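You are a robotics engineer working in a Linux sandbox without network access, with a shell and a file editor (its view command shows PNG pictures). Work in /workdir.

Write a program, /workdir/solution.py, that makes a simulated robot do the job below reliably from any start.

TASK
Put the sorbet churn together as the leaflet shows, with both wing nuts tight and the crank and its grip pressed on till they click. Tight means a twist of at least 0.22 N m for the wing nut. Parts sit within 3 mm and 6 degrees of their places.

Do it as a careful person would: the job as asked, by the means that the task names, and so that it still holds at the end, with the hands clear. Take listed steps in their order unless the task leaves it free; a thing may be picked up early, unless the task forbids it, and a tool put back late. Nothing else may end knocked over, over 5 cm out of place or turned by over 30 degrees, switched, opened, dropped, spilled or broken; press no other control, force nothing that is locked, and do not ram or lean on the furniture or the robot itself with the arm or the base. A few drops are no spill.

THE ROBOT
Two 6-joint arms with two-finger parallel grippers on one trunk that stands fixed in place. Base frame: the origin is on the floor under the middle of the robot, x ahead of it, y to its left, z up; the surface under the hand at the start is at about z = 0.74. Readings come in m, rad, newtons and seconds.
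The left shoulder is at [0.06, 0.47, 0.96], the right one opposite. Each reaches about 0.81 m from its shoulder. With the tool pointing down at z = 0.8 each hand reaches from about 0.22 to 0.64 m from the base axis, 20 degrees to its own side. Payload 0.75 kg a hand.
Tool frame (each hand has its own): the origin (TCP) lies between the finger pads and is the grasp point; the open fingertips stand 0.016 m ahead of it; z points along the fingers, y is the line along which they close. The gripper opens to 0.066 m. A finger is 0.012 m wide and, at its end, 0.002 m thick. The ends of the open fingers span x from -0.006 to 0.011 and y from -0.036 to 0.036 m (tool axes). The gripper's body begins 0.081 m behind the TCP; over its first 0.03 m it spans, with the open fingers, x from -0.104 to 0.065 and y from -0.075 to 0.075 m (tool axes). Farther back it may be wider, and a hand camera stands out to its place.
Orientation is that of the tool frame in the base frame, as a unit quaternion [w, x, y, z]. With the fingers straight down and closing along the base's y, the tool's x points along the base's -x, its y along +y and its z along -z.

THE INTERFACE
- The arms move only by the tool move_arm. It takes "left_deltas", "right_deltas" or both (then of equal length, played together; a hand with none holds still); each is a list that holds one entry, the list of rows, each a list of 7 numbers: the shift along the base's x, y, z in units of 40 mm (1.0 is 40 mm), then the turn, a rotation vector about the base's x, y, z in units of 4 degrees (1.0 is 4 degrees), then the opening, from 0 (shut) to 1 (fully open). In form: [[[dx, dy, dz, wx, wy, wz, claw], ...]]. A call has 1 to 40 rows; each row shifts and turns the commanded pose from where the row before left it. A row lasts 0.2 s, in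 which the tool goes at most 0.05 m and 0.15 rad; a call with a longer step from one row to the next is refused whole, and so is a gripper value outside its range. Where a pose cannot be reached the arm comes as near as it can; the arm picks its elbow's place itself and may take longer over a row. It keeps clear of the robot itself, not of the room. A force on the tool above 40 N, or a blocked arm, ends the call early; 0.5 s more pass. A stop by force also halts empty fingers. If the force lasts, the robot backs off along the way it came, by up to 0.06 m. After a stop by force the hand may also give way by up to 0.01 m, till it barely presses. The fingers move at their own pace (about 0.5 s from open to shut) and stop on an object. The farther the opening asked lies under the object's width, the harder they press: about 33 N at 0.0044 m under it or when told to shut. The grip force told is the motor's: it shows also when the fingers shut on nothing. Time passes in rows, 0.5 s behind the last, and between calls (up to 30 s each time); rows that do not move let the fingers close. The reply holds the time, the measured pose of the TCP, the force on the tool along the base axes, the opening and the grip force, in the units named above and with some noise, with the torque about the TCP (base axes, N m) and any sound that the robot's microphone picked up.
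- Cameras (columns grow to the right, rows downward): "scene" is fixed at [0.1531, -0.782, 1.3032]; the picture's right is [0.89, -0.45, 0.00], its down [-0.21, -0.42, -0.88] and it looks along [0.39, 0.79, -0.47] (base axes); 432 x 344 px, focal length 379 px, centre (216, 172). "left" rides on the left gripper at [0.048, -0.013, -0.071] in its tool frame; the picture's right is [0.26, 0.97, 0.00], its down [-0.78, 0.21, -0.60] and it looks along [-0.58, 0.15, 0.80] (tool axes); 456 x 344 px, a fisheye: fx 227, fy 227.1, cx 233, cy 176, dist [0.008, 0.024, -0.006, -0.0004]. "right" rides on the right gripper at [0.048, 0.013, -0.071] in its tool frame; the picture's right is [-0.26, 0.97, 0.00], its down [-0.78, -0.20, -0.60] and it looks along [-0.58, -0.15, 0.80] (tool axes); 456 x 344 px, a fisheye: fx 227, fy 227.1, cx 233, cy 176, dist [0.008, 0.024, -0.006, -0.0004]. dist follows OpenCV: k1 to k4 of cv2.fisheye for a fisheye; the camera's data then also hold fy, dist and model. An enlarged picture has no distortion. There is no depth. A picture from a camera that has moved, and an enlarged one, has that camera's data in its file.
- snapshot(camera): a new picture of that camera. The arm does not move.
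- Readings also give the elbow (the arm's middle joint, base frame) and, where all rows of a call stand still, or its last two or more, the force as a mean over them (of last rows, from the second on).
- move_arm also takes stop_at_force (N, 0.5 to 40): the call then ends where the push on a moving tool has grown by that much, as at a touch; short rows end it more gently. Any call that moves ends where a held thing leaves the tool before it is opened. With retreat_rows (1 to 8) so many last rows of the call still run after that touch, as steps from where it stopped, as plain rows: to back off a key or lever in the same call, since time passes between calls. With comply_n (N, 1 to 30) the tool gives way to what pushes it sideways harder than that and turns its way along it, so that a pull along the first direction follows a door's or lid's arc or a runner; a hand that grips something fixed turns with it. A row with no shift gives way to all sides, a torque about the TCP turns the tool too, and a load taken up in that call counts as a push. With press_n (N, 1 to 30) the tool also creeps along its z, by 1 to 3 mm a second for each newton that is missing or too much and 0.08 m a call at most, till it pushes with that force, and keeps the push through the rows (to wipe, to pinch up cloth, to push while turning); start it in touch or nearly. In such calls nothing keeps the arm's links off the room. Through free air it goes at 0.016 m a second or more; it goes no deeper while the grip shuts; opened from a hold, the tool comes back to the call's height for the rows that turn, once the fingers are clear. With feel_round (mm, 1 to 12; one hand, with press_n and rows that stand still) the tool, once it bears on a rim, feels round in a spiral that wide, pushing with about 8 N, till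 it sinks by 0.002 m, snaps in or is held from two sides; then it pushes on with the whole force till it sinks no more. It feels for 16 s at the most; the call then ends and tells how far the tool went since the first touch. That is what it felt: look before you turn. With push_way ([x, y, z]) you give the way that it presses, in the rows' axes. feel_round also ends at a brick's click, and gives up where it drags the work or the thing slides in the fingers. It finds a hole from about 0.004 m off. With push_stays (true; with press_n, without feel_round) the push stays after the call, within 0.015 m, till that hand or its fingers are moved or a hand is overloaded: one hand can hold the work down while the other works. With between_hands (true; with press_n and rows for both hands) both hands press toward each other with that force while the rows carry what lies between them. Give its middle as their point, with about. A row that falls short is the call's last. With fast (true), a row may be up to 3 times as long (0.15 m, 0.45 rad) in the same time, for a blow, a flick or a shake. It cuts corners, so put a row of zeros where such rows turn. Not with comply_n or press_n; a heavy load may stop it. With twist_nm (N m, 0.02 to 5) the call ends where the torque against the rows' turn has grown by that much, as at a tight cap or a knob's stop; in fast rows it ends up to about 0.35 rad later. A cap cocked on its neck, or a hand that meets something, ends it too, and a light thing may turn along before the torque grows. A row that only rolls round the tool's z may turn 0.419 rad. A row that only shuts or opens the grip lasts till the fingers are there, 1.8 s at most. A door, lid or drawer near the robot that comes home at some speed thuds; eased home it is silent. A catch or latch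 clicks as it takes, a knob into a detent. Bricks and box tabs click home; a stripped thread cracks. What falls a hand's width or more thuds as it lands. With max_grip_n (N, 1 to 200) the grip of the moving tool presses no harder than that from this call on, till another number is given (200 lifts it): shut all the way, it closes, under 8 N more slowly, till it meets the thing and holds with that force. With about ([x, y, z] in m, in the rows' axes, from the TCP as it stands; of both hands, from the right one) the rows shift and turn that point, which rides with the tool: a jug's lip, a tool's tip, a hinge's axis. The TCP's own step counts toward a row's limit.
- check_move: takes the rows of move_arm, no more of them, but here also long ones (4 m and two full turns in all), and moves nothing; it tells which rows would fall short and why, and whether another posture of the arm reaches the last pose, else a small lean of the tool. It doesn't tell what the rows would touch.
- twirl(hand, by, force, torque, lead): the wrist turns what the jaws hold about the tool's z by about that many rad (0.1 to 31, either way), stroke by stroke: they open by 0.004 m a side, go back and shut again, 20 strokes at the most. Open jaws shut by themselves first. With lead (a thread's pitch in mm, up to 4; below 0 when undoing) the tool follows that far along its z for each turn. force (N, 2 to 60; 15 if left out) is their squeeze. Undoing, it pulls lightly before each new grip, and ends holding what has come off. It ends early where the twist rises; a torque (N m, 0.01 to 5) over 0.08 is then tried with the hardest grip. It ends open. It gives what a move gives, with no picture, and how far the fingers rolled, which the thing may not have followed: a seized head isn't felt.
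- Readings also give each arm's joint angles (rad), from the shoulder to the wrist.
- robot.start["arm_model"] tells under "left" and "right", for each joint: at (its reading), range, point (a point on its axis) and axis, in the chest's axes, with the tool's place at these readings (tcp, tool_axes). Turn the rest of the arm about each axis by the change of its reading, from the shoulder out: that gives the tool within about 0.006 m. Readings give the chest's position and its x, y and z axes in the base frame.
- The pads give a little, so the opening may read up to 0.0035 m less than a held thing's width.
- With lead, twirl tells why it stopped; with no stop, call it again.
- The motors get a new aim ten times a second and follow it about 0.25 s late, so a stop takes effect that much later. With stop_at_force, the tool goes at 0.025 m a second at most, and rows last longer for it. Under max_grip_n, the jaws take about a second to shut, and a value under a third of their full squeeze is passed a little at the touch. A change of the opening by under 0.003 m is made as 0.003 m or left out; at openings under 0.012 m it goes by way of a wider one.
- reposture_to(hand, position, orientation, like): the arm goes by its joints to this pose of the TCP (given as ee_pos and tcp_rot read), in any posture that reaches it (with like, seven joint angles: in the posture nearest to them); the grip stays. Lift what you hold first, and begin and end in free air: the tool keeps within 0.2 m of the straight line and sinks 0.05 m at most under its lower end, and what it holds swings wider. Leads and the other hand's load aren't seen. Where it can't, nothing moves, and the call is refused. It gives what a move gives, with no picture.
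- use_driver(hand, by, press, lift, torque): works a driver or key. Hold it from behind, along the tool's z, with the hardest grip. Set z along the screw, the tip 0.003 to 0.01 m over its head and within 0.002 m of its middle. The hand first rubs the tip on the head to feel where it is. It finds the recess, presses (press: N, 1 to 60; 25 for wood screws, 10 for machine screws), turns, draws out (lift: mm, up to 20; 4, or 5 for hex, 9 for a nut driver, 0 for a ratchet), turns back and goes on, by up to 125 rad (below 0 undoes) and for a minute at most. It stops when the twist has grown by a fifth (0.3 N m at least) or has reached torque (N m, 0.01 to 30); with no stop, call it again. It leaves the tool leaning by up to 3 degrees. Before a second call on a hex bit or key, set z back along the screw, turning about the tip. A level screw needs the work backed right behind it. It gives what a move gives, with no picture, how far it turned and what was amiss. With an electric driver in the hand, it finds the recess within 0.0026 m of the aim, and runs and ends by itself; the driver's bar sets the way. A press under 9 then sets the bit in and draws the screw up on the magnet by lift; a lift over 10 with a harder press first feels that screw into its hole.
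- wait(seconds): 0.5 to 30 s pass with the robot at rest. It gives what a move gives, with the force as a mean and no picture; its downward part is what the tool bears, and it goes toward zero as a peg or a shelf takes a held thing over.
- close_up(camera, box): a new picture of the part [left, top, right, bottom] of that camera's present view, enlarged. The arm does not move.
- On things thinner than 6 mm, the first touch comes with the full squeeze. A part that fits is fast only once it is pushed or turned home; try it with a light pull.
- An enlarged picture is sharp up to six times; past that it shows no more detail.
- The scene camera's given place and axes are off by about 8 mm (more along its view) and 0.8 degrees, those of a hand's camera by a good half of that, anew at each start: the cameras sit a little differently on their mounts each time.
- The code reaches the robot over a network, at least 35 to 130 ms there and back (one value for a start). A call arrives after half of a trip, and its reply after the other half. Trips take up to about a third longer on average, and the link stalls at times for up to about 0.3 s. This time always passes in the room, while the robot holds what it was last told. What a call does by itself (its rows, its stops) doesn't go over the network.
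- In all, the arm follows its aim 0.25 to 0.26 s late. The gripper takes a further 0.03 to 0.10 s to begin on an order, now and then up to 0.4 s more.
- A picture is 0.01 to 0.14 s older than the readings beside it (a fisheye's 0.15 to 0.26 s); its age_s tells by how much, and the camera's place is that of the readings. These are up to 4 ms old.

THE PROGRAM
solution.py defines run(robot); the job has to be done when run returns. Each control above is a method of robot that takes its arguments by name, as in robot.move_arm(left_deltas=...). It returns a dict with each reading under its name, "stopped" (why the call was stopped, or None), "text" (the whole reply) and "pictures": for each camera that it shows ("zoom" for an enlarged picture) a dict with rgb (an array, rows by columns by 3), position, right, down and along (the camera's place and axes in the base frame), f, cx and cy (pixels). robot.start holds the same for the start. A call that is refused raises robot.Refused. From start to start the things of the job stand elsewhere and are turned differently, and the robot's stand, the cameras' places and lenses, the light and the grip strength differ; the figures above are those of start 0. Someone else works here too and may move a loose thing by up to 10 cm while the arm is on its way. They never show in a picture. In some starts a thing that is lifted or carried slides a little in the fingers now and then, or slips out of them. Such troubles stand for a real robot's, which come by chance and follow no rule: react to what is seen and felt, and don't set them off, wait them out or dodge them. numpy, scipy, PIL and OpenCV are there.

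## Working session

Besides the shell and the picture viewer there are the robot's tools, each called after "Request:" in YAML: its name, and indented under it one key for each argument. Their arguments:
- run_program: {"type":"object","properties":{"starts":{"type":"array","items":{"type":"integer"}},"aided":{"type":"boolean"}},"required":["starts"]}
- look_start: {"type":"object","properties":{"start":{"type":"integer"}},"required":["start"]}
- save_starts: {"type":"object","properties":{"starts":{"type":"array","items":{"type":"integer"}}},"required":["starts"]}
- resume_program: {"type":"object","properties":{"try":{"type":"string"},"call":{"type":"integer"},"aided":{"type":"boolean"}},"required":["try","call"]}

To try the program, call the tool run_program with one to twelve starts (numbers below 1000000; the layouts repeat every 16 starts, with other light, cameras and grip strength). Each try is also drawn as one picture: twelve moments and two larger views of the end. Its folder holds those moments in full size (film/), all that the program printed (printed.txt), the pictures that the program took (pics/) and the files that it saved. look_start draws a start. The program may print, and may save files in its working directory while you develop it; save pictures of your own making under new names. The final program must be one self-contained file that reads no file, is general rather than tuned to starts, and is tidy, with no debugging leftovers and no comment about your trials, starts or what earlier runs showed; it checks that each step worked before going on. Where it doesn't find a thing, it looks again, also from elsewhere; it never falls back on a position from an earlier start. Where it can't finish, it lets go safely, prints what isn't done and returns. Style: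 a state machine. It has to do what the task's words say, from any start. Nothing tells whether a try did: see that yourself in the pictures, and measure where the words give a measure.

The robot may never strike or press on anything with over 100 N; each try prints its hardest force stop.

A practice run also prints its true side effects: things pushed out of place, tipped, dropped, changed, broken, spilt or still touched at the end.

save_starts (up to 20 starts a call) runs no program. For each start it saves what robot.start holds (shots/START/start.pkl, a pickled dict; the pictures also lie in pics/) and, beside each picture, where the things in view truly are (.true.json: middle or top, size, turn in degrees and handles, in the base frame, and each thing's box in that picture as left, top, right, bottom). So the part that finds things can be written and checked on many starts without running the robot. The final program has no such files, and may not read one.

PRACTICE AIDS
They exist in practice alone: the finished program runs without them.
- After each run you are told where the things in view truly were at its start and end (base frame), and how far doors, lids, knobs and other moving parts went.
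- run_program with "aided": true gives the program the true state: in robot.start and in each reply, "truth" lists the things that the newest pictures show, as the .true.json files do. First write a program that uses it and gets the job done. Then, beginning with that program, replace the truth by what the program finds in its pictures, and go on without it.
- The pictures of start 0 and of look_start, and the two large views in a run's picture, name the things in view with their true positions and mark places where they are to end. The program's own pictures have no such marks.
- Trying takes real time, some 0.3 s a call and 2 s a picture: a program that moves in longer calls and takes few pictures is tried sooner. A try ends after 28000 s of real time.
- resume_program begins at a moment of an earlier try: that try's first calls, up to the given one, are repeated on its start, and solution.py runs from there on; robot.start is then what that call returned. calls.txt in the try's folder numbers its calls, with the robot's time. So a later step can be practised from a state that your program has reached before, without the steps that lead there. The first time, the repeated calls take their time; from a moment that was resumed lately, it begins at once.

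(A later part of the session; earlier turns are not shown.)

Request:
resume_program:
  try: "046_start67"
  call: 1078

```text
start 67: the program ran to its end; ended at 1515 s after 90 calls; force stops 0; side effects: none; picture: runs/050_start67/film.png
truly, at the start (base frame, m): churn tub middle [0.568, -0.032, 0.839], turned -86.0 degrees; churn can middle [0.388, -0.216, 0.804], turned -6.0 degrees; cold pack middle [0.552, -0.325, 0.814], turned 178.0 degrees; cold pack middle [0.378, -0.097, 0.814], turned 71.0 degrees; cold pack middle [0.386, -0.326, 0.814], turned 16.0 degrees; cold pack middle [0.338, 0.14, 0.814], turned -104.0 degrees; dasher middle [0.564, 0.314, 0.747], turned -117.0 degrees; can lid middle [0.555, -0.235, 0.755], turned -86.0 degrees; churn bridge middle [0.531, 0.186, 0.749], turned -179.0 degrees; brass bush middle [0.68, -0.354, 0.751], turned 119.0 degrees; wing nut middle [0.365, -0.422, 0.751], turned -112.0 degrees; wing nut middle [0.466, -0.48, 0.751], turned 33.0 degrees; crank middle [0.584, -0.411, 0.751], turned -28.0 degrees; crank grip middle [0.704, -0.425, 0.754], turned -11.0 degrees
truly, at the end (base frame, m): churn tub middle [0.378, -0.091, 0.839], turned -43.0 degrees; churn can middle [0.379, -0.092, 0.822], turned -4.0 degrees; cold pack middle [0.316, -0.093, 0.832], turned -88.0 degrees; cold pack middle [0.381, -0.153, 0.832], turned 2.0 degrees; cold pack middle [0.44, -0.089, 0.832], turned 94.0 degrees; cold pack middle [0.375, -0.029, 0.832], turned -178.0 degrees; dasher middle [0.378, -0.092, 0.861], turned -43.0 degrees; can lid middle [0.378, -0.092, 0.893], turned -68.0 degrees; churn bridge middle [0.378, -0.091, 0.921], turned 137.0 degrees; brass bush middle [0.378, -0.092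, 0.925], turned -114.0 degrees; wing nut middle [0.296, -0.015, 0.935], turned -134.0 degrees; wing nut middle [0.46, -0.168, 0.935], turned -1.0 degrees; crank middle [0.352, -0.117, 0.962], turned -45.0 degrees; crank grip middle [0.326, -0.143, 0.981], turned -36.0 degrees
The churn is put together.
```

```bash
cd /workdir; cat /tmp/simall.txt | cut -c1-200; grep -n "^==\|TROUBLE" runs/050_start67/log.txt | head -30
```

```text
0 48s caR0_0 liR15_15 paR0_0 paR20_20 drawl40e0.86 caR0>0 paR10>10 paR10>10 paL40>40 paR40>40 daL1>90 liR10>10 brL40>40 buR10>10 nuR0>0 nuR20_20 nuR0>0 crR0_0 crR45_45 crR10>10 grR26>60
1 33s caR0_0 liR35_35 paR0_0 paR20_20 paL0_0 drawl40e0.89 caR0>0 paR10>10 paR10>10 paR40>40 paL10_10 paR30>30 daL1>90 liR35>35 brL40>40 buR10>10 nuR0>0 nuR25_25 nuR0>0 crR10>10 grR4_4 grR46>40
2 57s caR0_0 paR0_0 paR10_10 paR10_10 drawl40e1.13 caR0>0 paR0>0 paR0>0 paR20>20 paL30>30 daL1>90 liR10>10 brL30>30 buR5>5 nuR0>0 nuR0_0 nuR0>0 crR30_60 crR0>0 grR11_11 grR41>45
3 36s caR0_0 paR0_0 drawr40e1.22 caR0>0 paR0>0 paR0>0 paR20>20 paL30>30 daL1>90 liR5>5 brL30>30 buR20>20 nuR0>0 nuR0>0 crR0_0 crR45_45 crR5>5 grR35_11 grR46>40
4 31s caR0_0 liR0_0 nuR0_0 paR20_20 drawl40e1.06 caR0>0 paR0>0 paR0>0 paR20>20 paL0_0 paR20>20 daL1>90 liR5>5 brL30>30 buR5>5 nuR0>0 nuR0>0 crR0>0 grR6_6 grR46>40
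5 33s caR15_15 paR10_10 paL0_0 drawl40e0.84 caR15>15 paR10>10 paR10>10 paR30>30 paR40>40 daL1>90 liR35>35 brL40>40 buR10>10 nuR0>0 nuR50_50 nuR0>0 crR10>10 grR36>50
6 20s caR0_0 liR5_5 paR0_0 paR0_0 drawr40e1.26 caR0>0 paR0>0 paR0>0 paR20>20 paR30>30 daL1>90 liR5>5 brL30>30 buR5>5 nuR0>0 nuR0>0 crR0>0 grR46>40
7 30s paR0_0 paR10_10 drawr40e1.20 caR0>0 paR0>0 paR0>0 paR20>20 paR20>20 daL1>90 liR5>5 brL30>30 buR5>5 nuR0>0 nuR0>0 crR45_45 crR0>0 grR41>45
8 22s caR0_0 paR0_0 paL0_0 drawr40e1.18 caR0>0 paR0>0 paR0>0 paR20>20 paL30>30 daL1>90 liR5>5 brL30>30 buR5>5 nuR0>0 nuR0>0 crR0>0 grR46>40
9 50s caR0_0 liR5_5 paR10_10 paL0_0 drawl36e0.78 caR0>0 paR0>0 paR0>0 paR20>20 paL30>30 daL1>90 liR5>5 brL25>25 buR5>5 nuR0>0 nuR0>0 crR0_0 crR45_45 crR0>0 grR41>45
10 26s caR0_0 paR0_0 paR10_10 drawr16e0.86 drawr40e1.21 caR0>0 paR0>0 paR0>0 paR20>20 paR20>20 daL1>90 liR20>20 brL30>30 buR5>5 nuR0>0 nuR25_25 nuR0>0 crR0>0 grR36>50
11 31s paR0_0 paR10_10 drawr40e1.17 caR0>0 paR0>0 paR0>0 paR20>20 paR20>20 daL1>90 liR10>10 brL30>30 buR10>10 nuR0>0 nuR0>0 crR0>0 grR16>70
12 33s caR0_0 liR0_0 paR0_0 nuR5_5 drawr40e1.11 caR0>0 paR0>0 paR0>0 paR20>20 paL0_0 paR20>20 daL1>90 liR5>5 brL30>30 buR5>5 nuR0>0 nuR0>0 crR0_0 crR45_45 crR0>0 grR41>45
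13 44s caR0_0 paR0_0 paR20_20 paL0_0 liR40_40 drawl35e0.76 drawr40e1.63 caR0>0 paR0>0 paR0>0 paR30>30 paL0_0 paR20>20 daL1>90 liR5>5 brL30>30 buR15>15 nuR0>0 nuR0>0 crR15>15 grR51>35
14 62s caR0_0 paR0_0 paR0_0 drawr40e1.22 caR0>0 paR0>0 paR0>0 paR20>20 paL0_0 paR20>20 daL1>90 liR5>5 brL30>30 buR5>5 nuR0>0 nuR0>0 crR0_0 crR45_45 crR0>0 grR20_20 grR46>40
15 38s caR0_0 drawr40e1.25 caR0>0 paR0>0 paR0>0 paR20>20 paL0_0 paR20>20 daL1>90 liR5>5 brL30>30 buR5>5 nuR0>0 nuR0>0 crR0_0 crR45_45 crR0>0 grR30_15 grR41>45
1:== insert #1078 cpu3
25:== click #1091 cpu8
30:== let_go #1095 cpu8
35:== check #1098 cpu8
41:== choose #1101 cpu10
42:== square #1101 cpu10
75:== check #1119 cpu20
81:== choose #1122 cpu22
82:== choose #1122 cpu22
83:== pick grip right cost3.5 lean31/55 [ 727.6 -427.9]->[ 325.8 -144.8] #1122 cpu22
104:== insert #1136 cpu23
137:== click #1154 cpu27
143:== let_go #1159 cpu27
148:== check #1162 cpu27
155:== choose #1165 cpu29
156:== choose #1165 cpu29
157:== finish #1165 cpu29
```

```bash
cd /workdir; cat src/a_geometry.py src/d_arm.py
```

```text
"""Puts the sorbet churn together.

The hand cameras first calibrate the arms on the tub and find the parts. The tub is drawn to where the right hand
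can stand upright over both studs. Then each part is picked up, measured in the fingers, lined up by sight, set in
its place and checked. `Job` at the end of the file is the state machine; lengths are metres unless marked mm.
"""
import collections
import itertools

import cv2
import numpy as np
from scipy.linalg import block_diag
from scipy.optimize import least_squares
from scipy.spatial import ConvexHull
from scipy.spatial.transform import Rotation

cv2.setNumThreads(1)
MM, DEG = 1e-3, np.pi / 180
TABLE = .74
UP = np.array([0., 0., 1.])
HANDS = ('right', 'left')


class Trouble(Exception):
    """A step that did not work as it should."""


# ---------------------------------------------------------------------------------------------------- geometry

def norm(v):
    return np.linalg.norm(v, axis=-1)


def unit(v):
    return v / (norm(v)[..., None] + 1e-12)


def wrap(angle, period=2 * np.pi):
    return (angle + period / 2) % period - period / 2


def both(size):
    return -size, size


def frame(R=np.eye(3), p=(0, 0, 0)):
    R, p = np.asarray(R, float), np.asarray(p, float)
    M = np.zeros(np.broadcast_shapes(R.shape[:-2], p.shape[:-1]) + (4, 4))
    M[..., :3, :3], M[..., :3, 3], M[..., 3, 3] = R, p, 1
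    return M


def shift(x=0., y=0., z=0.):
    return frame(p=np.stack(np.broadcast_arrays(x, y, z), -1))


def turn(axis, angle):
    """Frames turned about the x, y or z axis."""
    i, j = {'x': (1, 2), 'y': (2, 0), 'z': (0, 1)}[axis]
    M = np.tile(np.eye(4), np.shape(angle) + (1, 1))
    M[..., i, i] = M[..., j, j] = np.cos(angle)
    M[..., j, i], M[..., i, j] = np.sin(angle), -np.sin(angle)
    return M


def inv(M):
    R = np.swapaxes(M[..., :3, :3], -1, -2)
    return frame(R, -(R @ M[..., :3, 3:])[..., 0])


def move(M, points):
    """The points carried by each of the frames."""
    points = np.asarray(points, float)
    offset = M[..., :3, 3] if points.ndim == 1 else M[..., None, :3, 3]
    return points @ np.swapaxes(M[..., :3, :3], -1, -2) + offset


def nudged(M, step):
    """M shifted by step[:3] and turned about its own origin by step[3:], both in the outer frame's axes."""
    return frame(Rotation.from_rotvec(step[3:]).as_matrix() @ M[:3, :3], M[:3, 3] + step[:3])


def offset(A, B):
    """The step that nudges A into B."""
    R, way = B[..., :3, :3] @ np.swapaxes(A[..., :3, :3], -1, -2), B[..., :3, 3] - A[..., :3, 3]
    return np.concatenate([way, Rotation.from_matrix(R.reshape(-1, 3, 3)).as_rotvec().reshape(way.shape)], -1)


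def raised(M, height):
    return shift(z=height) @ M


def backed(tool, length):
    return tool @ shift(z=-length)


def flat(M):
    """The pose that stands upright on the table under M."""
    return shift(*M[:2, 3], TABLE) @ turn('z', heading(M[:, 0]))


def upright(M):
    """The pose that stands upright where M stands."""
    return raised(flat(M), M[2, 3] - TABLE)


def heading(v):
    return np.arctan2(v[..., 1], v[..., 0])


def slant(v):
    """The angle between a direction and straight up."""
    return np.arccos(np.clip(unit(v)[..., 2], -1, 1))


# -------------------------------------------------------------------------------------------------- kinematics

SHOULDER = {'left': np.array([.06, .47, .96]), 'right': np.array([.06, -.47, .96])}
SIDE = {'left': -1, 'right': 1}
ELBOW, FOREARM, WRIST = (.05955, .3), .3, .1998
Q_LOW = np.array([-2.9, -1.7, .55, -2.4, .08, -2.95])
Q_HIGH = np.array([2.9, 1.235, 2.95, 2.4, 2.05, 2.95])
DOWN = turn('y', np.pi)
PLATE = .165, .815  # the front and the top of the plate that carries the arms
# The robot keeps about these balls round a hand (x, y, z, radius) off its own body.
HAND_BALLS = np.array([(x, k * y, z, radius) for k in both(1) for x, y, z, radius in (
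    (2, 34, 4, 25), (0, 35, -43, 43), (0, 44, -82, 46), (60, 15, -69, 12), (-94, 14, -117, 30), (0, 0, -164, 49))]) * MM


def links(hand, q):
    """The frames of the upper arm, the forearm and the tool for joint angles q."""
    q, s = np.moveaxis(q, -1, 0), SIDE[hand]
    upper = frame(p=SHOULDER[hand]) @ turn('z', s * q[0]) @ turn('y', q[1])
    fore = upper @ shift(ELBOW[0], 0, ELBOW[1]) @ turn('y', q[2])
    wrist = fore @ shift(z=FOREARM) @ turn('z', s * q[3]) @ turn('y', q[4])
    return upper, fore, wrist @ turn('z', s * q[5]) @ shift(z=WRIST)


def forward(hand, q):
    return links(hand, q)[2]


def inverse(hand, M):
    """Joint angles for tool poses; a pose out of reach gives a stretched elbow, which `within` rejects."""
    w = M[..., :3, 3] - WRIST * M[..., :3, 2] - SHOULDER[hand]
    upper, bend = np.hypot(*ELBOW), np.arctan2(*ELBOW)
    e = np.arccos(np.clip((norm(w) ** 2 - upper ** 2 - FOREARM ** 2) / (2 * upper * FOREARM), -1, 1))
    lift = slant(w) - np.arctan2(FOREARM * np.sin(e), upper + FOREARM * np.cos(e))
    W = turn('y', -lift - e) @ turn('z', -heading(w)) @ M
    s = SIDE[hand]
    return np.stack([s * heading(w), lift - bend, e + bend, s * heading(W[..., 2]), slant(W[..., :3, 2]),
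                     s * np.arctan2(W[..., 2, 1], -W[..., 2, 0])], -1)


def within(q, spare=0.):
    return np.all((q > Q_LOW + spare) & (q < Q_HIGH - spare), -1)


def from_body(hand, q):
    """How far a hand stays from the plate that carries the arms, from its arm's foot and from its upper arm."""
    upper, _, tool = links(hand, q)
    balls, own = move(tool, HAND_BALLS[:, :3]), move(inv(upper) @ tool, HAND_BALLS[:, :3])
    foot, z = norm(balls[..., :2] - SHOULDER[hand][:2]), balls[..., 2]
    beyond = [(balls[..., 0] - PLATE[0], z - PLATE[1]), (foot - .097, z - .872), (foot - .072, z - .93),
              (norm(own[..., :2]) - .03, abs(own[..., 2] - .15) - .15)]
    return (np.linalg.norm(np.maximum(beyond, 0), axis=1).min(0) - HAND_BALLS[:, 3]).min(-1)


# -------------------------------------------------------------------------------------------------------- arms

SAG = 6 * MM


class Stop(Trouble):
    """The robot has ended a move early."""


class Refusal(Trouble):
    """The robot has not begun a move."""


class Arm:
    """One arm with its gripper and camera. Its poses are true ones: the calibration is applied to all readings."""

    def __init__(self, robot, hand):
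        self.robot, self.hand, self.claw, self.spread, self.at_rest, self.heard = robot, hand, 1., OPEN, False, ''
        self.note(robot.start)
        self.aim, self.lead, self.slop, self.load = self.read, np.zeros(6), np.ones(6), None
        self.first_picture = robot.start['pictures'][hand]
        self.calibration = Calibration(hand, inv(self.read) @ camera_pose(self.first_picture))
        self.gain = white_balance(self.first_picture)

    def note(self, reply):
        self.read = frame(Rotation.from_quat(np.roll(reply[self.hand + '_tcp_rot'], -1)).as_matrix(),
                          reply[self.hand + '_ee_pos'])
        self.gap, self.force = reply[self.hand + '_finger_gap'], np.array(reply[self.hand + '_wrist_force'])
        self.heard += reply['text'].partition('heard:')[2].partition('\n')[0]
        return reply

    @property
    def clicked(self):
        """Whether something was heard to click home, and not to pop off again."""
        return max(self.heard.rfind('snap'), self.heard.rfind('click')) > self.heard.rfind('pop')

    @property
    def q(self):
        return inverse(self.hand, self.read) + self.calibration.errors[:6]

    @property
    def tool(self):
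        return self.calibration.true(self.read)

    def wrist(self, tool=None):
        """How far the wrist is rolled about the tool's z: now, or at other poses."""
        return SIDE[self.hand] * inverse(self.hand, self.tool if tool is None else tool)[..., 5]

    def reading(self, q):
        """What the tool's pose reads at true joint angles."""
        return forward(self.hand, q - self.calibration.errors[:6])

    def backlash(self, q):
        """How far each joint's aim has to lead it before its friction lets it move; slop is learnt in short moves."""
        reach = ELBOW[0] * np.cos(q[1]) + ELBOW[1] * np.sin(q[1]) + FOREARM * np.sin(q[1] + q[2])
        return np.array([.15, 1.8 * max(reach, .1), .37, .14, .19, .13]) * DEG * self.slop

    def play(self, aims, longest=.14, **options):
        """Commands one aim after the other, in rows that turn by `longest` rad at the most; returns the last reply."""
        steps = offset(np.concatenate([[self.aim], aims[:-1]]), aims)
        shares = 1 + np.maximum(norm(steps[:, :3]) / .047, norm(steps[:, 3:]) / longest).astype(int)
        steps = np.repeat(steps / shares[:, None], shares, 0) / ([.04] * 3 + [4 * DEG] * 3)
        rows, self.at_rest = np.c_[steps, np.full(len(steps), self.claw)].round(5).tolist(), False
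        for k in range(0, len(rows), 40):
            try:
                reply = self.note(self.robot.move_arm(**{self.hand + '_deltas': [rows[k:k + 40]]}, **options))
            except self.robot.Refused as refusal:
                raise Refusal(f'a move was refused: {refusal}')
            self.aim = self.read
            if 'would meet' in reply['text']:
                self.lead = np.zeros(6)
                raise Stop(f'the {self.hand} arm would meet the robot')
            if reply['stopped']:
                break
        else:
            self.aim = self.read if 'out of reach' in reply['text'] else aims[-1]
        if self.load and not self.load.fills(self.gap):
            raise Trouble(f'the {self.load.part.name} has slipped out of the fingers')
        if reply['stopped'] and not options:
            self.lead = np.zeros(6)
            raise Stop(f'the {self.hand} arm stopped: {reply["stopped"]}')
        return reply

    def follow(self, path, speed, **options):
        """Runs smoothly along joint angles that lie close together, at up to `speed` m a second.

        The aim leads each joint by its backlash, and keeps whatever bias it has besides.
        """
        poses = self.reading(path)
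        steps = offset(poses[:-1], poses[1:])
        length = np.r_[0, np.cumsum(np.maximum(norm(steps[:, :3]), .3 * norm(steps[:, 3:])) + 1e-9)]
        rows = int(length[-1] / (.2 * speed)) + 1
        pace = np.minimum(1, np.minimum(np.arange(1, rows + 3), np.arange(rows + 2, 0, -1)) / 3) if rows > 2 else np.ones(rows)
        done = np.cumsum(pace) / pace.sum()
        marks = np.transpose([np.interp(np.r_[0, done] * length[-1], length, column) for column in path.T])
        bias, aims = offset(self.reading(path[0] + self.lead), self.aim), []
        for before, q in zip(marks, marks[1:]):
            self.lead = np.clip(self.lead + 4 * (q - before), *both(self.backlash(q)))
            aims.append(nudged(self.reading(q + self.lead), bias))
        return self.play(np.array(aims), **options)

    def line(self, pose, speed=.08, **options):
        """Shifts the aim by the straight way from where the tool is to pose."""
        start = self.tool
        way = offset(start, pose)
        path = inverse(self.hand, np.array([nudged(start, k * way) for k in np.linspace(0, 1, 12)]))
        if not within(path[-1], -.12):
            raise Trouble(f'the {self.hand} arm does not reach')
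        before = self.lead
        reply = self.follow(path, speed, **options)
        wanted, moved, play = path[-1] - path[0], self.q - path[0], self.backlash(self.q)
        if norm(way[:3]) < .012 and self.force[2] < 8 and not options:
            excess = (moved - wanted) * np.sign(wanted) * (abs(self.lead - before) > play)
            self.slop = np.clip(self.slop * np.clip(1 - .25 * excess / play, .75, 1.1), .3, 1.3)
        lead = np.where(abs(moved) < .15 * DEG, self.lead + wanted - moved, np.sign(moved))
        self.lead = np.clip(np.where(abs(path - path[0]).max(0) > .5 * DEG, self.lead, lead), *both(self.backlash(self.q)))
        return reply

    def miss(self, pose, point=(0, 0, 0)):
        """The step from the tool's pose to `pose`, told at a point of the tool."""
        return offset(self.tool @ shift(*point), pose @ shift(*point))

    def reach(self, pose):
        """Goes straight to a pose, where nothing should be in the way."""
        self.line(pose)
        if self.force[2] > 12 and self.miss(pose)[2] < -4.5 * MM:
            raise Trouble(f'something is in the way of the {self.hand} hand')

    def settle(self, pose, point=(0, 0, 0), close=.5 * MM):
        """Corrects till a point of the tool is close to where it lies at pose; each try asks a little less.

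        A tool that bears on something just over that pose stays at that height.
        """
        for allowed in close * np.arange(1, 3, .2):
            over = -self.miss(pose, point)[2]
            if self.force[2] > 10 and 0 < over < 4 * MM:
                pose = raised(pose, over + .5 * MM)
            miss = self.miss(pose, point)
            if norm(miss[:2]) < allowed and abs(miss[2]) < max(2 * MM, allowed) and norm(miss[3:]) < 18 * allowed:
                break
            self.reach(pose)

    def is_free(self):
        """Notes that nothing touches the arm, which tells where its aim lies."""
        self.aim = frame(self.aim[:3, :3], self.reading(self.q + self.lead)[:3, 3] + UP * SAG)

    def rise(self, height):
        """Goes straight up, as far as the arm can."""
        poses = raised(self.tool, np.linspace(0, height, 12))
        reached = int(np.cumprod(within(inverse(self.hand, poses[1:]), -.1)).sum())
        for allowed in (0, 12 * MM):
            if reached and self.miss(poses[reached])[2] > allowed:
                self.line(poses[reached])

    def relax(self):
        """Brings the aim back to the tool, so that the arm no longer pushes."""
        self.lead = np.zeros(6)
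        self.play(frame(self.aim[:3, :3], np.linspace(self.aim[:3, 3], self.read[:3, 3] + UP * SAG, 6)))

    def press(self, force, **options):
        """Pushes straight down with that force."""
        return self.play(np.array([self.aim] * 5), press_n=force, push_way=[0, 0, -1], **options)

    def ease(self):
        """Lifts the aim after a press, till the arm no longer pushes."""
        for _ in range(8):
            if self.force[2] > 5:
                self.play(np.array([raised(self.aim, (self.force[2] + 3) * .4 * MM)] * 2))
        self.is_free()

    def roll(self, angle, step=.41, **options):
        """Turns the wrist alone, by `step` rad a row at the most."""
        aims = self.aim @ turn('z', np.linspace(0, angle, int(abs(angle) / step) + 2)[1:])
        try:
            return self.play(aims, .415, **options)
        except Refusal:
            return self.play(aims, **options)

    def spin(self, angle):
        """Rolls the free hand. If it tips in half a turn, that tells how the aim's axis really lies."""
        axis = self.read[:3, 2]
        self.roll(angle)
        if abs(abs(angle) - np.pi) < .8:
            self.aim = nudged(self.aim, np.r_[0, 0, 0, np.cross(axis, self.read[:3, 2]) / 2])

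    def grip(self, gap):
        self.claw = min(gap / OPEN, 1.)
        self.play(np.array([self.aim]))

    def unload(self):
        """Notes that the held part stays where it is now, and returns it."""
        load, self.load = self.load, None
        load.part.put(self.tool @ load.pose)
        return load.part

    def look(self, points=None):
        """A picture of the whole view, or enlarged round the points."""
        if not self.at_rest:
            self.note(self.robot.wait(seconds=.5))
            self.at_rest = True
        if points is None:
            return self.posed(self.robot.snapshot(camera=self.hand)['pictures'][self.hand])
        view = self.posed(self.first_picture)
        uv = view.project(points)
        uv = uv[view.shows(points)]
        if not len(uv) or np.ptp(uv, axis=0).max() > 210:
            return self.look()
        half = max(38, np.ptp(uv, axis=0).max() * .55 + 8)
        middle = np.clip((uv.min(0) + uv.max(0)) / 2, half, view.size - half)
        corners = [int(v) for v in np.r_[middle - half, middle + half]]
        return self.posed(self.robot.close_up(camera=self.hand, box=corners)['pictures']['zoom'])

    def posed(self, data):
        return self.repose(Picture(data, self.gain), self.read, self.gap)

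    def repose(self, picture, read, gap):
        tool = self.calibration.true(read)
        picture.pose, picture.fingers, picture.taken = tool @ self.calibration.mount, fingers(tool, gap), (read, gap)
        return picture
```

```bash
cd /workdir; cat src/g_hands.py
```

```text
# ---------------------------------------------------------------------------------------------------- handling

NEARLY, IN_HAND = (4, 4, 1.5, .5, .5, 5), (1.5, 1, 1.5, 2, 4, 3)
SWINGS = sorted(range(-35, 36, 5), key=abs)
AXLE, SPARE = .07, 14 * MM


class Load:
    """A part in a hand: its pose in the tool's frame and its width between the fingers."""

    def __init__(self, part, pose, width):
        self.part, self.pose, self.width = part, pose, width

    def fills(self, gap):
        return max(self.width - 4.5 * MM, .5 * MM) < gap < self.width + 2.5 * MM

    def swung(self, degrees):
        """The poses that the part has if it pivots between the finger pads."""
        return shift(z=.012) @ turn('y', np.array(degrees) * DEG) @ shift(z=-.012) @ self.pose

    def guesses(self, tool, swings):
        """Two rounds of poses that the part may have; one that hangs by a round shaft may also have twisted."""
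        twists = turn('z', np.array((0, -11, 11) if self.part.kind.swings else (0,)) * DEG)
        poses = (tool @ self.swung(swings))[:, None] @ twists
        return poses[0], poses[1:].reshape(-1, 4, 4)


class Handler(Bench):
    """Picks parts up, sets them down and draws the tub over the table."""

    def __init__(self, robot):
        super().__init__(robot)
        self.reserved = np.zeros((0, 3))

    def measure(self, part, rounds, spread, pictures, about=None, least=None):
        """The pose of a part in pictures, or None. The guesses are tried round by round, till one fits well."""
        fits, least = [], LEAST_QUALITY[part.name] if least is None else least
        for guesses in rounds:
            fits += [Fit(part.shape, guess, doubt(guess, spread, about), pictures, self.others(part)) for guess in guesses]
            best = max(fits, key=lambda fit: fit.quality)
            if best.quality > least + .1:
                break
        return best.pose if best.quality > least else None

    def sight(self, arm, part, spread=NEARLY, spins=()):
        """Measures a standing part with one camera. A part that has been hard to take may show less clearly."""
        picture = arm.look(move(part.pose, part.shape.points) + self.rng.uniform(-.01, .01, part.shape.points.shape))
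        pose = self.measure(part, ([part.pose], part.pose @ turn('z', np.array(spins) * DEG)), spread, [picture],
                            least=LEAST_QUALITY[part.name] - .035 * min(len(part.failed[1:]), 3))
        if pose is None:
            raise Lost(part)
        part.put(pose)

    def take(self, arm, part, grasp, width):
        """Shuts the fingers on a part, after a last look at it."""
        arm.spread = width + OPENING
        arm.claw = min(arm.spread / OPEN, 1.)
        self.travel(arm, inverse(arm.hand, backed(part.pose @ grasp, HOVER)))
        part.failed.append((arm.hand, part.pose @ grasp))
        self.sight(arm, part)
        tool = part.pose @ grasp
        tool = nudged(tool, np.r_[0, 0, 0, np.cross(tool[:3, 1], unit(tool[:3, 1] * (1, 1, 0)))])
        tool = raised(tool, max(part.skin[:, 2].min() + 2 * MM - move(tool, FINGER_POINTS)[:, 2].min(), 0))
        for height in (.035, .018, .007):
            arm.reach(raised(tool, height))
        arm.settle(tool, close=.9 * MM)
        if norm(arm.miss(tool)[:3] * (1, 1, .7)) > 4 * MM:
            raise Trouble(f'the fingers did not get to the {part.name}')
        if arm.force[2] > 10:
            arm.ease()
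        arm.grip(0)
        uncentred = offset(np.eye(4), inv(arm.tool) @ tool) * (1, 0, 1, 0, 1, 0)
        load = Load(part, nudged(np.eye(4), uncentred) @ inv(tool) @ part.pose, width)
        if not load.fills(arm.gap):
            raise Trouble(f'the fingers did not get the {part.name}') if len(part.failed) % 2 else Lost(part)
        part.failed.pop()
        arm.load = load

    def pick(self, arm, part, grasp, width, lift):
        self.take(arm, part, grasp, width)
        arm.rise(lift)
        if part.kind.swings or part.has_fallen:
            self.dangle(arm)
        self.feel(arm)

    @staticmethod
    def dangle(arm):
        """Slackens the grip by degrees, so that the part swings nearly upright, and tightens it again."""
        for squeeze in (18, 12, 8, 6, 4, 200):
            arm.play(np.array([arm.aim] * 5), max_grip_n=squeeze)
        arm.load.pose = max(arm.load.swung(range(-180, 180)), key=lambda pose: (arm.tool @ pose)[2, 2])

    def feel(self, arm):
        """Measures how a part sits in the fingers, with that hand's camera."""
        load, tool = arm.load, arm.tool
        picture = arm.look(move(tool @ load.swung((-10, 10)), load.part.shape.points).reshape(-1, 3))
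        pose = self.measure(load.part, load.guesses(tool, SWINGS), IN_HAND, [picture], tool @ shift(z=.012))
        if pose is not None:
            load.pose = inv(tool) @ pose

    def release(self, arm):
        """Opens the fingers and lifts them off."""
        arm.unload()
        arm.grip(arm.spread)
        arm.rise(HOVER)

    def set_down(self, arm, pose):
        part = arm.load.part
        self.travel(arm, inverse(arm.hand, raised(pose @ inv(arm.load.pose), HOVER)))
        self.feel(arm)
        tool = pose @ inv(arm.load.pose)
        for height in (.025, .007):
            arm.reach(raised(tool, height))
        arm.line(raised(tool, -3 * MM))
        self.release(arm)
        part.put(pose)
        self.sight(arm, part)

    def put_back(self, arm):
        """Sets the held part down wherever the hand can."""
        load = arm.load
        places, waste = self.stops(load.part)
        poses = (places[:, None] @ load.part.kind.alike).reshape(-1, 4, 4)
        costs = self.room().cost(arm.hand, poses @ inv(load.pose), load.width + OPENING, HOVER)
        if costs.min(initial=np.inf) == np.inf:
            raise Trouble(f'there is no place to set the {load.part.name} down')
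        self.set_down(arm, poses[(costs + np.repeat(waste, len(load.part.kind.alike))).argmin()])

    def lower(self, arm):
        """Lowers the held part straight down till it bears on something, and lets go."""
        for _ in range(5):
            arm.press(3)
        self.release(arm)

    def stops(self, part):
        """Free places on the table for a part, and a cost for each that favours leaving wide spaces whole."""
        empty = self.bare & (self.room(part).heights < TABLE + MM) & (self.from_reserved(part) > .012)
        free = cv2.distanceTransform(np.uint8(empty), cv2.DIST_L2, 5) * Room.STEP
        reach = np.min([norm(Room.PLACES - shoulder[:2]) for shoulder in SHOULDER.values()], 0)
        poses = []
        for rest in part.kind.usual + [np.eye(4)] * (part.name == 'grip'):
            outline = thinned(move(rest, part.shape.points) * (1, 1, 0), .008)
            cells = (free > np.ptp(outline, axis=0)[:2].min() / 2 + SPARE) & (reach > .27) & (reach < .68)
            spots = shift(*Room.PLACES[::2, ::2][cells[::2, ::2]].T, TABLE)
            for yaw in np.arange(0, 2 * np.pi if len(part.kind.yaws(rest)) > 1 else .1, np.pi / 6):
                fitting = spots[free.flat[Room.cell(move(spots @ turn('z', yaw), outline))].min(-1) > SPARE]
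                while len(fitting):
                    spot = fitting[(free + .05 * reach).flat[Room.cell(fitting[:, :2, 3])].argmin()]
                    poses.append(spot @ turn('z', yaw) @ rest)
                    fitting = fitting[norm((fitting - spot)[:, :2, 3]) > .07]
        poses = np.array(poses).reshape(-1, 4, 4)
        return poses, 8 * np.minimum(free.flat[Room.cell(move(poses, part.shape.middle))], .1)

    # ---- the tub

    def tub_goal(self):
        """Where both arms reach into the tub, and the right hand stands upright over both studs."""
        x = max(self.front + .095, .38)
        reach = min(.5 + (x - .38) / 2, .53)
        way = np.array([x - SHOULDER['right'][0], 0])
        way[1] = np.sqrt(reach ** 2 - way[0] ** 2)
        now = heading(self.tub.pose[:, 0])
        return shift(*SHOULDER['right'][:2] + way, TABLE) @ turn('z', now + wrap(heading(way) + np.pi / 2 - now, np.pi))

    def tub_is_handy(self):
        studs = move(self.tub.pose, STUDS)
        miss = offset(self.tub.pose, self.tub_goal())
        return norm(studs[:, :2] - SHOULDER['right'][:2]).max() < .547 and norm(miss[:2]) < .025 and miss[0] < .015

    def ghosts(self, slack=.012):
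        """The tub's skin at the places round its goal where it may come to stand."""
        skin = move(self.tub_goal() @ inv(self.tub.pose), self.tub.skin)
        return [skin + (x, y, 0) for x, y in itertools.product(both(slack), repeat=2)]

    def hemmed_in(self):
        """The parts that no hand could take once the tub stands at its goal."""
        room = Room(self.arms, self.ground, self.ghosts())
        return [part for part in self.standing(self.tub)
                if grasp_costs(room, part.kind, part.pose[None], HOVER)[0].min() == np.inf]

    def tub_way(self, grip, goal):
        """The poses by which the tub, led by a point of its rim, comes to its goal: it trails like a cart."""
        axle = shift(*-AXLE * unit(grip[:2])) @ turn('z', heading(grip))
        start, end = self.tub.pose @ axle, goal @ axle
        way, first = end[:2, 3] - start[:2, 3], heading(start[:, 0])
        course = first + wrap(heading(way) - first) if norm(way) > .012 else first
        marks = np.array([(*start[:2, 3], first), (*start[:2, 3], course), (*end[:2, 3], course),
                          (*end[:2, 3], course + wrap(heading(end[:, 0]) - course))])
        length = np.r_[0, np.cumsum(norm(np.diff(marks, axis=0) * (1, 1, .16)) + 1e-9)]
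        x, y, yaw = (np.interp(np.linspace(0, length[-1], 40), length, column) for column in marks.T)
        return shift(x, y, TABLE) @ turn('z', yaw) @ inv(axle), length[-1] / 39

    def plan_draw(self):
        """The hand, the grasp and the tub's poses of the pull that brings it nearest to its goal."""
        tub, goal, plans = self.tub, self.tub_goal(), []
        room = Room(self.arms, self.ground, [tub.skin])
        grasps = (tub.kind.alike[:, None] @ tub.kind.grasps).reshape(-1, 4, 4)
        for hand in HANDS:
            costs = room.cost(hand, tub.pose @ grasps, tub.kind.widths[0] + OPENING, HOVER)
            for grasp, cost in zip(grasps[costs < np.inf], costs[costs < np.inf]):
                poses, step = self.tub_way(grasp[:3, 3], goal)
                q = inverse(hand, poses @ grasp)
                good = within(q, .08) & (q[:, 4] > .3) & within(inverse(hand, raised(poses @ grasp, HOVER)), .03)
                done = int(np.cumprod(good & (abs(np.diff(q, axis=0, prepend=q[:1])).max(1) < .2)).sum())
                if done > 3:
                    left = norm(offset(poses[done - 1], goal) * (1, 1, 1, 0, 0, .1))
                    stretch = max(1.2 - q[:done, 2].min(), 0)
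                    plans.append((left + .35 * step * done + .004 * cost + .12 * stretch, hand, grasp, poses[:done]))
        if not plans:
            raise Trouble('no hand can draw the tub')
        return min(plans, key=lambda plan: plan[0])[1:]

    def reserve(self, grasp, poses):
        """Notes the space that the tub and the hand that draws it pass through."""
        goal = self.tub_goal()
        sweep = np.r_[poses, [nudged(poses[-1], k * offset(poses[-1], goal)) for k in np.linspace(0, 1, 20)]]
        tub = thinned(move(inv(self.tub.pose), self.tub.skin), 6 * MM)
        tub[:, 2] = np.where(norm(tub[:, :2]) < .1, 0, .095)
        tools = np.r_[poses @ grasp, backed(poses[[0, -1]] @ grasp, HOVER)]
        self.reserved = np.r_[move(sweep, tub).reshape(-1, 3), move(tools, hand_points(.03)).reshape(-1, 3)]

    def from_reserved(self, part):
        """How far each cell lies from the reserved space, as far as that is low enough to matter to a part."""
        outside = np.ones(Room.CELLS, np.uint8)
        outside.flat[Room.cell(self.reserved[self.reserved[:, 2] < part.skin[:, 2].max() + .015])] = 0
        return cv2.distanceTransform(outside, cv2.DIST_L2, 5) * Room.STEP

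    def in_the_way(self):
        return [part for part in self.standing(self.tub)
                if not part.fitted and self.from_reserved(part).flat[Room.cell(part.skin)].min() < SPARE]

    def crowding(self, parts):
        """Reserves the space round some parts, and returns the others that stand in it."""
        self.reserved = np.concatenate([part.middle * (1, 1, 0) + lattice(both(50), both(50), (0, 0), 4) for part in parts])
        return [part for part in self.in_the_way() if part not in parts]

    def draw(self, hand, grasp, poses):
        """Draws the tub along in short steps, lifting a little so that it does not tip."""
        arm, tub = self.use(hand), self.tub
        self.take(arm, tub, grasp, tub.kind.widths[0])
        marks, lift, stops = list(poses @ grasp), .016, 0
        for _ in range(110):
            step = arm.miss(marks[0]) * (1, 1, 0, 0, 0, 1)
            length = norm(step * (1, 1, 1, .1, .1, .1))
            if length < (.014 if len(marks) > 1 else .006):
                marks.pop(0)
            else:
                try:
                    arm.line(raised(arm.tool, lift) if lift else nudged(arm.tool, step * min(1, .014 / length)), .033)
                    lift = 0
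                except Stop:
                    lift, stops = .016 + SAG, stops + 1
            if not marks or stops > 4:
                break
        arm.relax()
        self.release(arm)
        tub.put(flat(tub.pose))
        self.find_tub(arm)

    def find_tub(self, arm):
        """Measures the tub anew; what stands in it has gone along."""
        (built, whole), before = self.built(), self.tub.pose
        riders = [part for part in self.standing() if part in built or self.inside(part)]
        for distance, x, y in ((.32, -.4, -.4), (.42, -.1, -.7), (.36, -.7, -.1)):
            self.aim(arm, move(before, whole.middle), distance, np.array([x, y * SIDE[arm.hand], 1]))
            if arm.claw < 1 and not arm.load:
                arm.grip(OPEN)
            picture = arm.look()
            pose = self.spot_tub(whole, picture, ON_TABLE)
            if pose is not None:
                fit = Fit(whole, pose, doubt(pose, ON_TABLE), [picture, arm.look(move(pose, whole.points))], self.others(*built))
                if fit.quality > LEAST_QUALITY['tub']:
                    for part in riders:
                        part.put(fit.pose @ inv(before) @ part.pose)
                    return
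        raise Lost(self.tub)
```

```bash
cd /workdir; cat src/f_bench.py
```

```text
# ------------------------------------------------------------------------------------------------------- bench

ON_TABLE = (8, 8, .7, .2, .2, 10)
LEAST_QUALITY = {'tub': .3, 'can': .36, 'pack': .28, 'dasher': .32, 'lid': .38, 'bridge': .38, 'bush': .36, 'nut': .38,
                 'crank': .3, 'grip': .32}
POSTS = np.array(list(itertools.product((-120, -111, -102, 102, 111, 120), range(-12, 13, 4), [166]))) * MM
WHOLE_TABLE = (.1, -.72), (.92, .62)
OVERVIEW = {'right': ((.3, -.05), (.3, -.25), (.3, -.47), (.5, -.45), (.68, -.52), (.68, -.33), (.5, -.25), (.64, -.15)),
            'left': ((.33, .12), (.55, .2), (.55, .42), (.33, .38))}


class Lost(Trouble):
    """A part is not where it was."""

    def __init__(self, part):
        super().__init__(f'the {part.name} is not where it was')
        self.part = part


class Bench:
    """The arms, the table and the parts on it, with the skills of moving about and finding things."""

    def __init__(self, robot):
        self.rng = np.random.default_rng(0)
        self.arms = {hand: Arm(robot, hand) for hand in HANDS}
        self.parts = [Part(name) for name in ('tub', 'pack', 'pack', 'pack', 'pack', 'can', 'lid', 'bridge', 'dasher',
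                                              'crank', 'grip', 'bush', 'nut', 'nut')]
        self.tub = self.parts[0]
        self.bare, self.front, self.surveyed = None, .18, False
        self.ground = self.with_robot(TABLE + np.where(Room.PLACES[..., 0] > .6, .27, .21))

    @staticmethod
    def with_robot(heights):
        places = Room.PLACES
        heights = np.where(places[..., 0] < PLATE[0] - .01, np.maximum(heights, PLATE[1] - .01), heights)
        heights = np.where((places[..., 0] < .1) & (abs(places[..., 1]) < .25), 1.6, heights)
        for shoulder in SHOULDER.values():
            heights = np.where(norm(places - shoulder[:2]) < .09, shoulder[2] + .03, heights)
        return np.float32(heights)

    def named(self, name):
        return [part for part in self.parts if part.name == name]

    def standing(self, *but):
        """The parts whose place is known and that are in no hand."""
        held = [arm.load.part for arm in self.arms.values() if arm.load]
        return [part for part in self.parts if part.pose is not None and part not in (*but, *held)]

    def inside(self, part):
        """Whether a part stands in or on the tub."""
        return norm((part.pose - self.tub.pose)[:2, 3]) < .135 and part.skin[:, 2].min() > TABLE + .012

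    def others(self, *but):
        """The (shape, pose) of all that may hide something."""
        return [(part.shape, part.pose) for part in self.standing(*but)] + [
            (arm.load.part.shape, arm.tool @ arm.load.pose) for arm in self.arms.values()
            if arm.load and arm.load.part not in but]

    def built(self, *but):
        """The tub and the parts that are fitted in it, and their shape as a whole."""
        parts, back = [part for part in self.standing(*but) if part.fitted or part is self.tub], inv(self.tub.pose)
        return parts, Shape([(colour, *(piece.moved(back @ part.pose) for piece in pieces))
                             for part in parts for colour, *pieces in part.shape.solids], 1.5 * MM)

    def room(self, *but, shared=False):
        return Room(self.arms, self.ground, [part.skin for part in self.standing(*but)], shared)

    # ---- moving

    def travel(self, arm, q, may_ask=True):
        """Goes to joint angles by a clear way. If there is none, the other arm makes room, and then this one rises."""
        points = hand_points(arm.gap)
        if arm.load:
            points = np.r_[points, move(arm.load.pose, thinned(arm.load.part.shape.points, .01))]
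        for attempt in range(1 - may_ask, 4):
            path = self.room(shared=True).route(arm.hand, arm.q, q, points, self.rng)
            if path is not None:
                arm.follow(path, .15 if arm.load else .19)
                return arm.is_free()
            if attempt == 0:
                self.park(self.other(arm))
            elif attempt < 3:
                arm.rise(.04)
        raise Trouble(f'the {arm.hand} arm has no clear way')

    def park(self, arm):
        """Takes an arm up and out of the other's way."""
        q = inverse(arm.hand, shift(.2, -.68 * SIDE[arm.hand], 1.14) @ turn('z', -SIDE[arm.hand]) @ DOWN)
        if abs(arm.q - q)[:3].max() > .1:
            self.travel(arm, q, False)

    def other(self, arm):
        return self.arms[HANDS[1 - HANDS.index(arm.hand)]]

    def use(self, hand, point=None):
        """An arm, with the other out of its way: parked, unless it is far from the point where this one works."""
        other = self.other(self.arms[hand])
        if point is None or norm((other.tool[:3, 3] - point)[:2]) < .3 or SIDE[hand] * (point[1] - other.tool[1, 3]) > 0:
            self.park(other)
        return self.arms[hand]

    def nearest(self, point):
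        return self.use('left' if point[1] > .06 else 'right')

    def aim(self, arm, target, distance, direction=None, cone=.35):
        """Brings a camera to look at the target, by default from as nearly over it as the arm likes."""
        inward = (SHOULDER[arm.hand] - target) * (1, 1, 0)
        direction = UP + unit(inward) * max(norm(inward) - .5, 0) / .3 if direction is None else direction
        q, stray = self.room(shared=True).vantages(arm, target, distance, direction, cone, self.rng)
        self.travel(arm, q[(stray + .5 * norm((q - arm.q) * (1, 1, 1, 1, 1, .7))).argmin()])

    # ---- calibrating and finding

    def calibrate(self):
        """Finds the tub, and learns each arm's errors from views of it."""
        sightings, pictures = {arm.calibration: [] for arm in self.arms.values()}, []
        for part in self.parts:
            part.put(None)
        for calibration in sightings:
            calibration.set(np.zeros(12))
        for hand in HANDS:
            arm = self.use(hand)
            inward = np.array([-.45, -.4 * SIDE[hand], 1])
            for y in (0, -.15, .15, -.3, .3):
                if self.tub.pose is None:
                    self.aim(arm, np.array([.52, y, TABLE + .1]), .42, inward)
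                    self.sight_tub(arm, sightings)
            if self.tub.pose is None:
                raise Trouble('the tub is not to be seen')
            q, stray = self.room(shared=True).vantages(arm, self.tub.middle, .32, inward, .8, self.rng)
            q = q[stray < max(1.5, np.quantile(stray, .3))]
            q = q[spread_out(q * (1, 1, 1, 1, 1, .6), 7, norm(q - arm.q).argmin())]
            for posture in sorted(q, key=lambda posture: posture[5] * np.sign(-arm.q[5] + 1e-9)):
                self.travel(arm, posture)
                self.sight_tub(arm, sightings)
            if len(sightings[arm.calibration]) < 4:
                raise Trouble(f'the {hand} arm could not be calibrated')
            pictures += [(arm, picture) for picture in self.overview(arm)]
        for arm, picture in pictures:
            arm.repose(picture, *picture.taken).slack = doubt(picture.pose, (.7, .7, .7, .1, .1, .1))
        return [picture for _, picture in pictures]

    def spot_tub(self, shape, picture, spread):
        """The tub's rough pose in a picture, or None. Much of it looks alike at any turn, but not its green posts."""
        def best(guesses):
            fits = [Fit(shape, guess, doubt(guess, spread), [picture], coarse=6 * MM, fine=MM) for guess in guesses]
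            return max(fits, key=lambda fit: fit.quality + .15 * green(fit.pose)).pose

        def green(poses):
            return picture.has('green', move(poses, POSTS)).mean(-1)

        known = [] if self.tub.pose is None else [flat(self.tub.pose)]
        low, high = known[0][:2, 3] + np.array([[-.22], [.22]]) if known else ((.25, -.4), (.85, .4))
        found = Chart([picture], low, high).find(shape, np.eye(4), np.arange(0, np.pi, 7.5 * DEG), 1)
        guesses = known + [frame(p=k * (picture.eye - pose[:3, 3])) @ pose for _, pose in found for k in (0, -.1, .1)]
        if not guesses:
            return None
        poses = best(guesses) @ turn('z', np.arange(0, np.pi, 9 * DEG))
        pose = best(poses[np.argsort(-green(poses))[:5]])
        poses = best(pose @ turn('z', np.array((0, -9, 9)) * DEG)) @ self.tub.kind.alike
        return max(poses, key=lambda pose: sum(pose[:3, 0] @ old[:3, 0] for old in known)) if green(poses[0]) > .3 else None

    def sight_tub(self, arm, sightings):
        tub, picture, wide = self.tub, arm.look(), (10, 10, 10, 3, 3, 5)
        pose = self.spot_tub(tub.shape, picture, wide)
        if pose is None or tub.pose is not None and pose[:3, 0] @ tub.pose[:3, 0] < .9:
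            return
        fit = Fit(tub.shape, pose, doubt(pose, wide), [picture, arm.look(move(pose, tub.shape.points))], coarse=1.5 * MM)
        if fit.quality > LEAST_QUALITY['tub'] + .08:
            axes = np.kron(np.eye(2), picture.pose[:3, :3])
            spread = axes.T @ (fit.covariance + doubt(fit.pose, (.5, .5, .5, .1, .1, .1), picture.pose)) @ axes
            sightings[arm.calibration].append(
                (arm.read, inv(picture.pose) @ fit.pose, np.linalg.cholesky(np.linalg.inv(spread)).T))
            tub.put(calibrate(sightings, flat(fit.pose if tub.pose is None else tub.pose)))

    def overview(self, arm):
        pictures = []
        for place in OVERVIEW[arm.hand]:
            self.aim(arm, np.array([*place, TABLE]), .36)
            pictures.append(arm.look())
        return pictures

    def survey(self, pictures):
        """Maps the table, finds all parts on it, and takes whatever else stands there for an obstacle."""
        chart = Chart(pictures, *WHOLE_TABLE)
        cells = ((Room.PLACES - chart.low) / chart.STEP)[..., ::-1]
        bare = cv2.remap(np.uint8(chart.bare()), np.float32(cells), None, cv2.INTER_NEAREST)
        bare = cv2.morphologyEx(bare, cv2.MORPH_OPEN, np.ones((3, 3)))
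        x, y = np.moveaxis(Room.PLACES, -1, 0)
        self.bare = bare > 0
        self.hunt(chart, usual=True)
        self.search()
        footprints = np.concatenate([part.skin for part in self.standing()])
        self.front = chart.front(footprints[:, 0].min())
        self.bare &= x > self.front
        i, j = np.unravel_index(Room.cell(footprints), Room.CELLS)
        among = cv2.fillConvexPoly(np.zeros(Room.CELLS, np.uint8), cv2.convexHull(np.int32(np.c_[j, i])), 1) > 0
        unknown = np.uint8(~self.bare & ~among & (x > self.front) & (y < footprints[:, 1].max() + .1))
        for operation, size in ((cv2.MORPH_OPEN, 3), (cv2.MORPH_CLOSE, 11), (cv2.MORPH_OPEN, 10)):
            unknown = cv2.morphologyEx(unknown, operation, np.ones((size, size))) * ~among
        depth = cv2.distanceTransform(unknown, cv2.DIST_L2, 3) * Room.STEP
        self.bare = (self.bare | among) & (y < footprints[:, 1].max() + .02)
        self.ground = self.with_robot(TABLE - 2 * MM + unknown * np.minimum(.02 + 1.6 * depth, .27))
        self.surveyed = True

    def missing(self):
        return [part for part in self.parts if part.pose is None]

    def search(self, near=None):
        """Looks for the missing parts: round a place first, then over the whole table, each time from elsewhere."""
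        for whole in (False, False, True, True)[2 * (near is None):]:
            if not self.missing():
                return
            if whole:
                pictures = [picture for hand in HANDS for picture in self.overview(self.use(hand))]
            else:
                arm, pictures = self.nearest(near), []
                for _ in range(3):
                    self.aim(arm, near + (*self.rng.uniform(-.08, .08, 2), 0), .34)
                    pictures.append(arm.look())
            chart = Chart(pictures, *(WHOLE_TABLE if whole else (near[:2] - .26, near[:2] + .26)))
            for usual in (True, False):
                self.hunt(chart, usual)
        if self.missing():
            raise Trouble(f'the {self.missing()[0].name} is not to be found')

    def hunt(self, chart, usual):
        """Looks in a chart for the missing parts, resting in their usual ways or in others."""
        cells = Room.cell(chart.places())
        from_table = cv2.distanceTransform(np.uint8(~self.bare), cv2.DIST_L2, 3).flat[cells] * Room.STEP
        for kind in dict.fromkeys(part.kind for part in self.missing()):
            wanted = [part for part in self.missing() if part.kind is kind]
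            rests = kind.usual if usual else kind.rests[len(kind.usual):]
            taken = Room(self.arms, 0 * self.ground, [part.skin for part in self.standing()]).grown[0][cells] > TABLE
            allowed = ~taken & (from_table < kind.shape.radius) & (chart.places()[..., 0] > self.front - .01)
            found = sorted((candidate for rest in rests
                            for candidate in chart.find(kind.shape, rest, kind.yaws(rest), len(wanted) + 3, allowed)),
                           key=lambda candidate: -candidate[0])
            tried = []
            for place in (move(pose, kind.shape.middle) for _, pose in found):
                if wanted and len(tried) < len(wanted) + 4 and all(norm(place - other) > .025 for other in tried):
                    tried.append(place)
                    fit = self.confirm(kind, place, chart.pictures)
                    known = [part.middle for part in self.standing() if part.kind is kind]
                    if fit and all(norm(move(fit.pose, kind.shape.middle) - other) > .018 for other in known):
                        wanted.pop().put(fit.pose)

    def confirm(self, kind, place, pictures, may_move=True):
        """The fit of a part near a place, if it is there: a small part is looked at from close by.

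        One that is found well beside that place is sought once more round where it seems to be.
        """
        size = kind.shape.radius
        if size < .058:
            arm = self.nearest(place)
            self.aim(arm, place, .27)
            pictures = [arm.look(place + lattice(*[both(size / MM)] * 2, both(10), 30))]
        else:
            pictures = sorted((p for p in pictures if p.shows(place[None])[0]), key=lambda p: slant(p.eye - place))[:4]
        chart, fits = Chart(pictures, place[:2] - size - .05, place[:2] + size + .05), []
        away = norm(chart.places() - place[:2])
        for k, rest in enumerate(kind.rests):
            weight, reach = (1, .03) if k < len(kind.usual) else (.8, max(.03, .6 * size))
            for _, pose in chart.find(kind.shape, rest, kind.yaws(rest), 1, away < reach):
                spot = frame(p=(pose @ inv(rest))[:3, 3])
                for guess in (pose, spot @ turn('z', np.pi) @ inv(spot) @ pose)[:1 + (abs(rest[2, 2]) < .9)]:
                    fit = Fit(kind.shape, guess, doubt(guess, ON_TABLE), pictures, self.others())
                    fits.append((weight * fit.quality, fit))
        quality, fit = max(fits, key=lambda pair: pair[0], default=(0, None))
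        if quality < LEAST_QUALITY[kind.name]:
            return None
        middle = move(fit.pose, kind.shape.middle)
        return self.confirm(kind, middle, pictures, False) if may_move and norm((middle - place)[:2]) > .032 else fit
```

```bash
cd /workdir; grep -n "class Part" -A32 src/b_shapes.py src/e_plan.py src/c_vision.py | cut -d- -f3- | head -60; grep -n "has_fallen" src/*.py
```

```text
src/e_plan.py:38:class Part:
    """A part and where it is. It is fast once it is screwed or clicked on, and fitted once its step is done."""

    def __init__(self, name, pose=None):
        self.name, self.kind, self.shape = name, KINDS[name], SHAPES[name]
        self.fast, self.fitted, self.failed, self.tries, self.shifts = False, False, [], 0, 0
        self.put(pose)

    def put(self, pose):
        self.pose = pose
        if pose is not None:
            self.skin = np.r_[self.shape.from_above(pose, 3 * MM)[0], move(pose, self.shape.points)]

    @property
    def middle(self):
        return move(self.pose, self.shape.middle)

    @property
    def has_fallen(self):
        """Whether it is a pack that lies on its side. That is hung from its cap and stood up before anything else."""
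        return self.name == 'pack' and self.pose[2, 2] < .5


class Room:
    """What a hand has to keep clear of: what stands on the table, the robot and, if it is shared, the other arm."""
    STEP, LOW, CELLS = 4 * MM, np.array([-.2, -1.]), (320, 500)
    MARGINS = ((1, 2 * MM), (2, 8 * MM), (4, 22 * MM))
    PLACES = LOW + STEP * (np.moveaxis(np.indices(CELLS), 0, -1) + .5)

    def __init__(self, arms, ground, skins=(), shared=False):
        self.arms, self.heights, self.shared = arms, ground.copy(), shared
        for skin in skins:
            np.maximum.at(self.heights.reshape(-1), self.cell(skin), skin[:, 2])
src/e_plan.py:56:    def has_fallen(self):
src/e_plan.py:204:    if part.has_fallen:
src/g_hands.py:84:        if part.kind.swings or part.has_fallen:
src/h_churn.py:88:        return NECK + .02 if part.kind.swings or part.has_fallen else HOVER
src/i_job.py:93:        return 'insert' if self.move.is_goal else 'put_back' if self.part.has_fallen else 'set_down'
```

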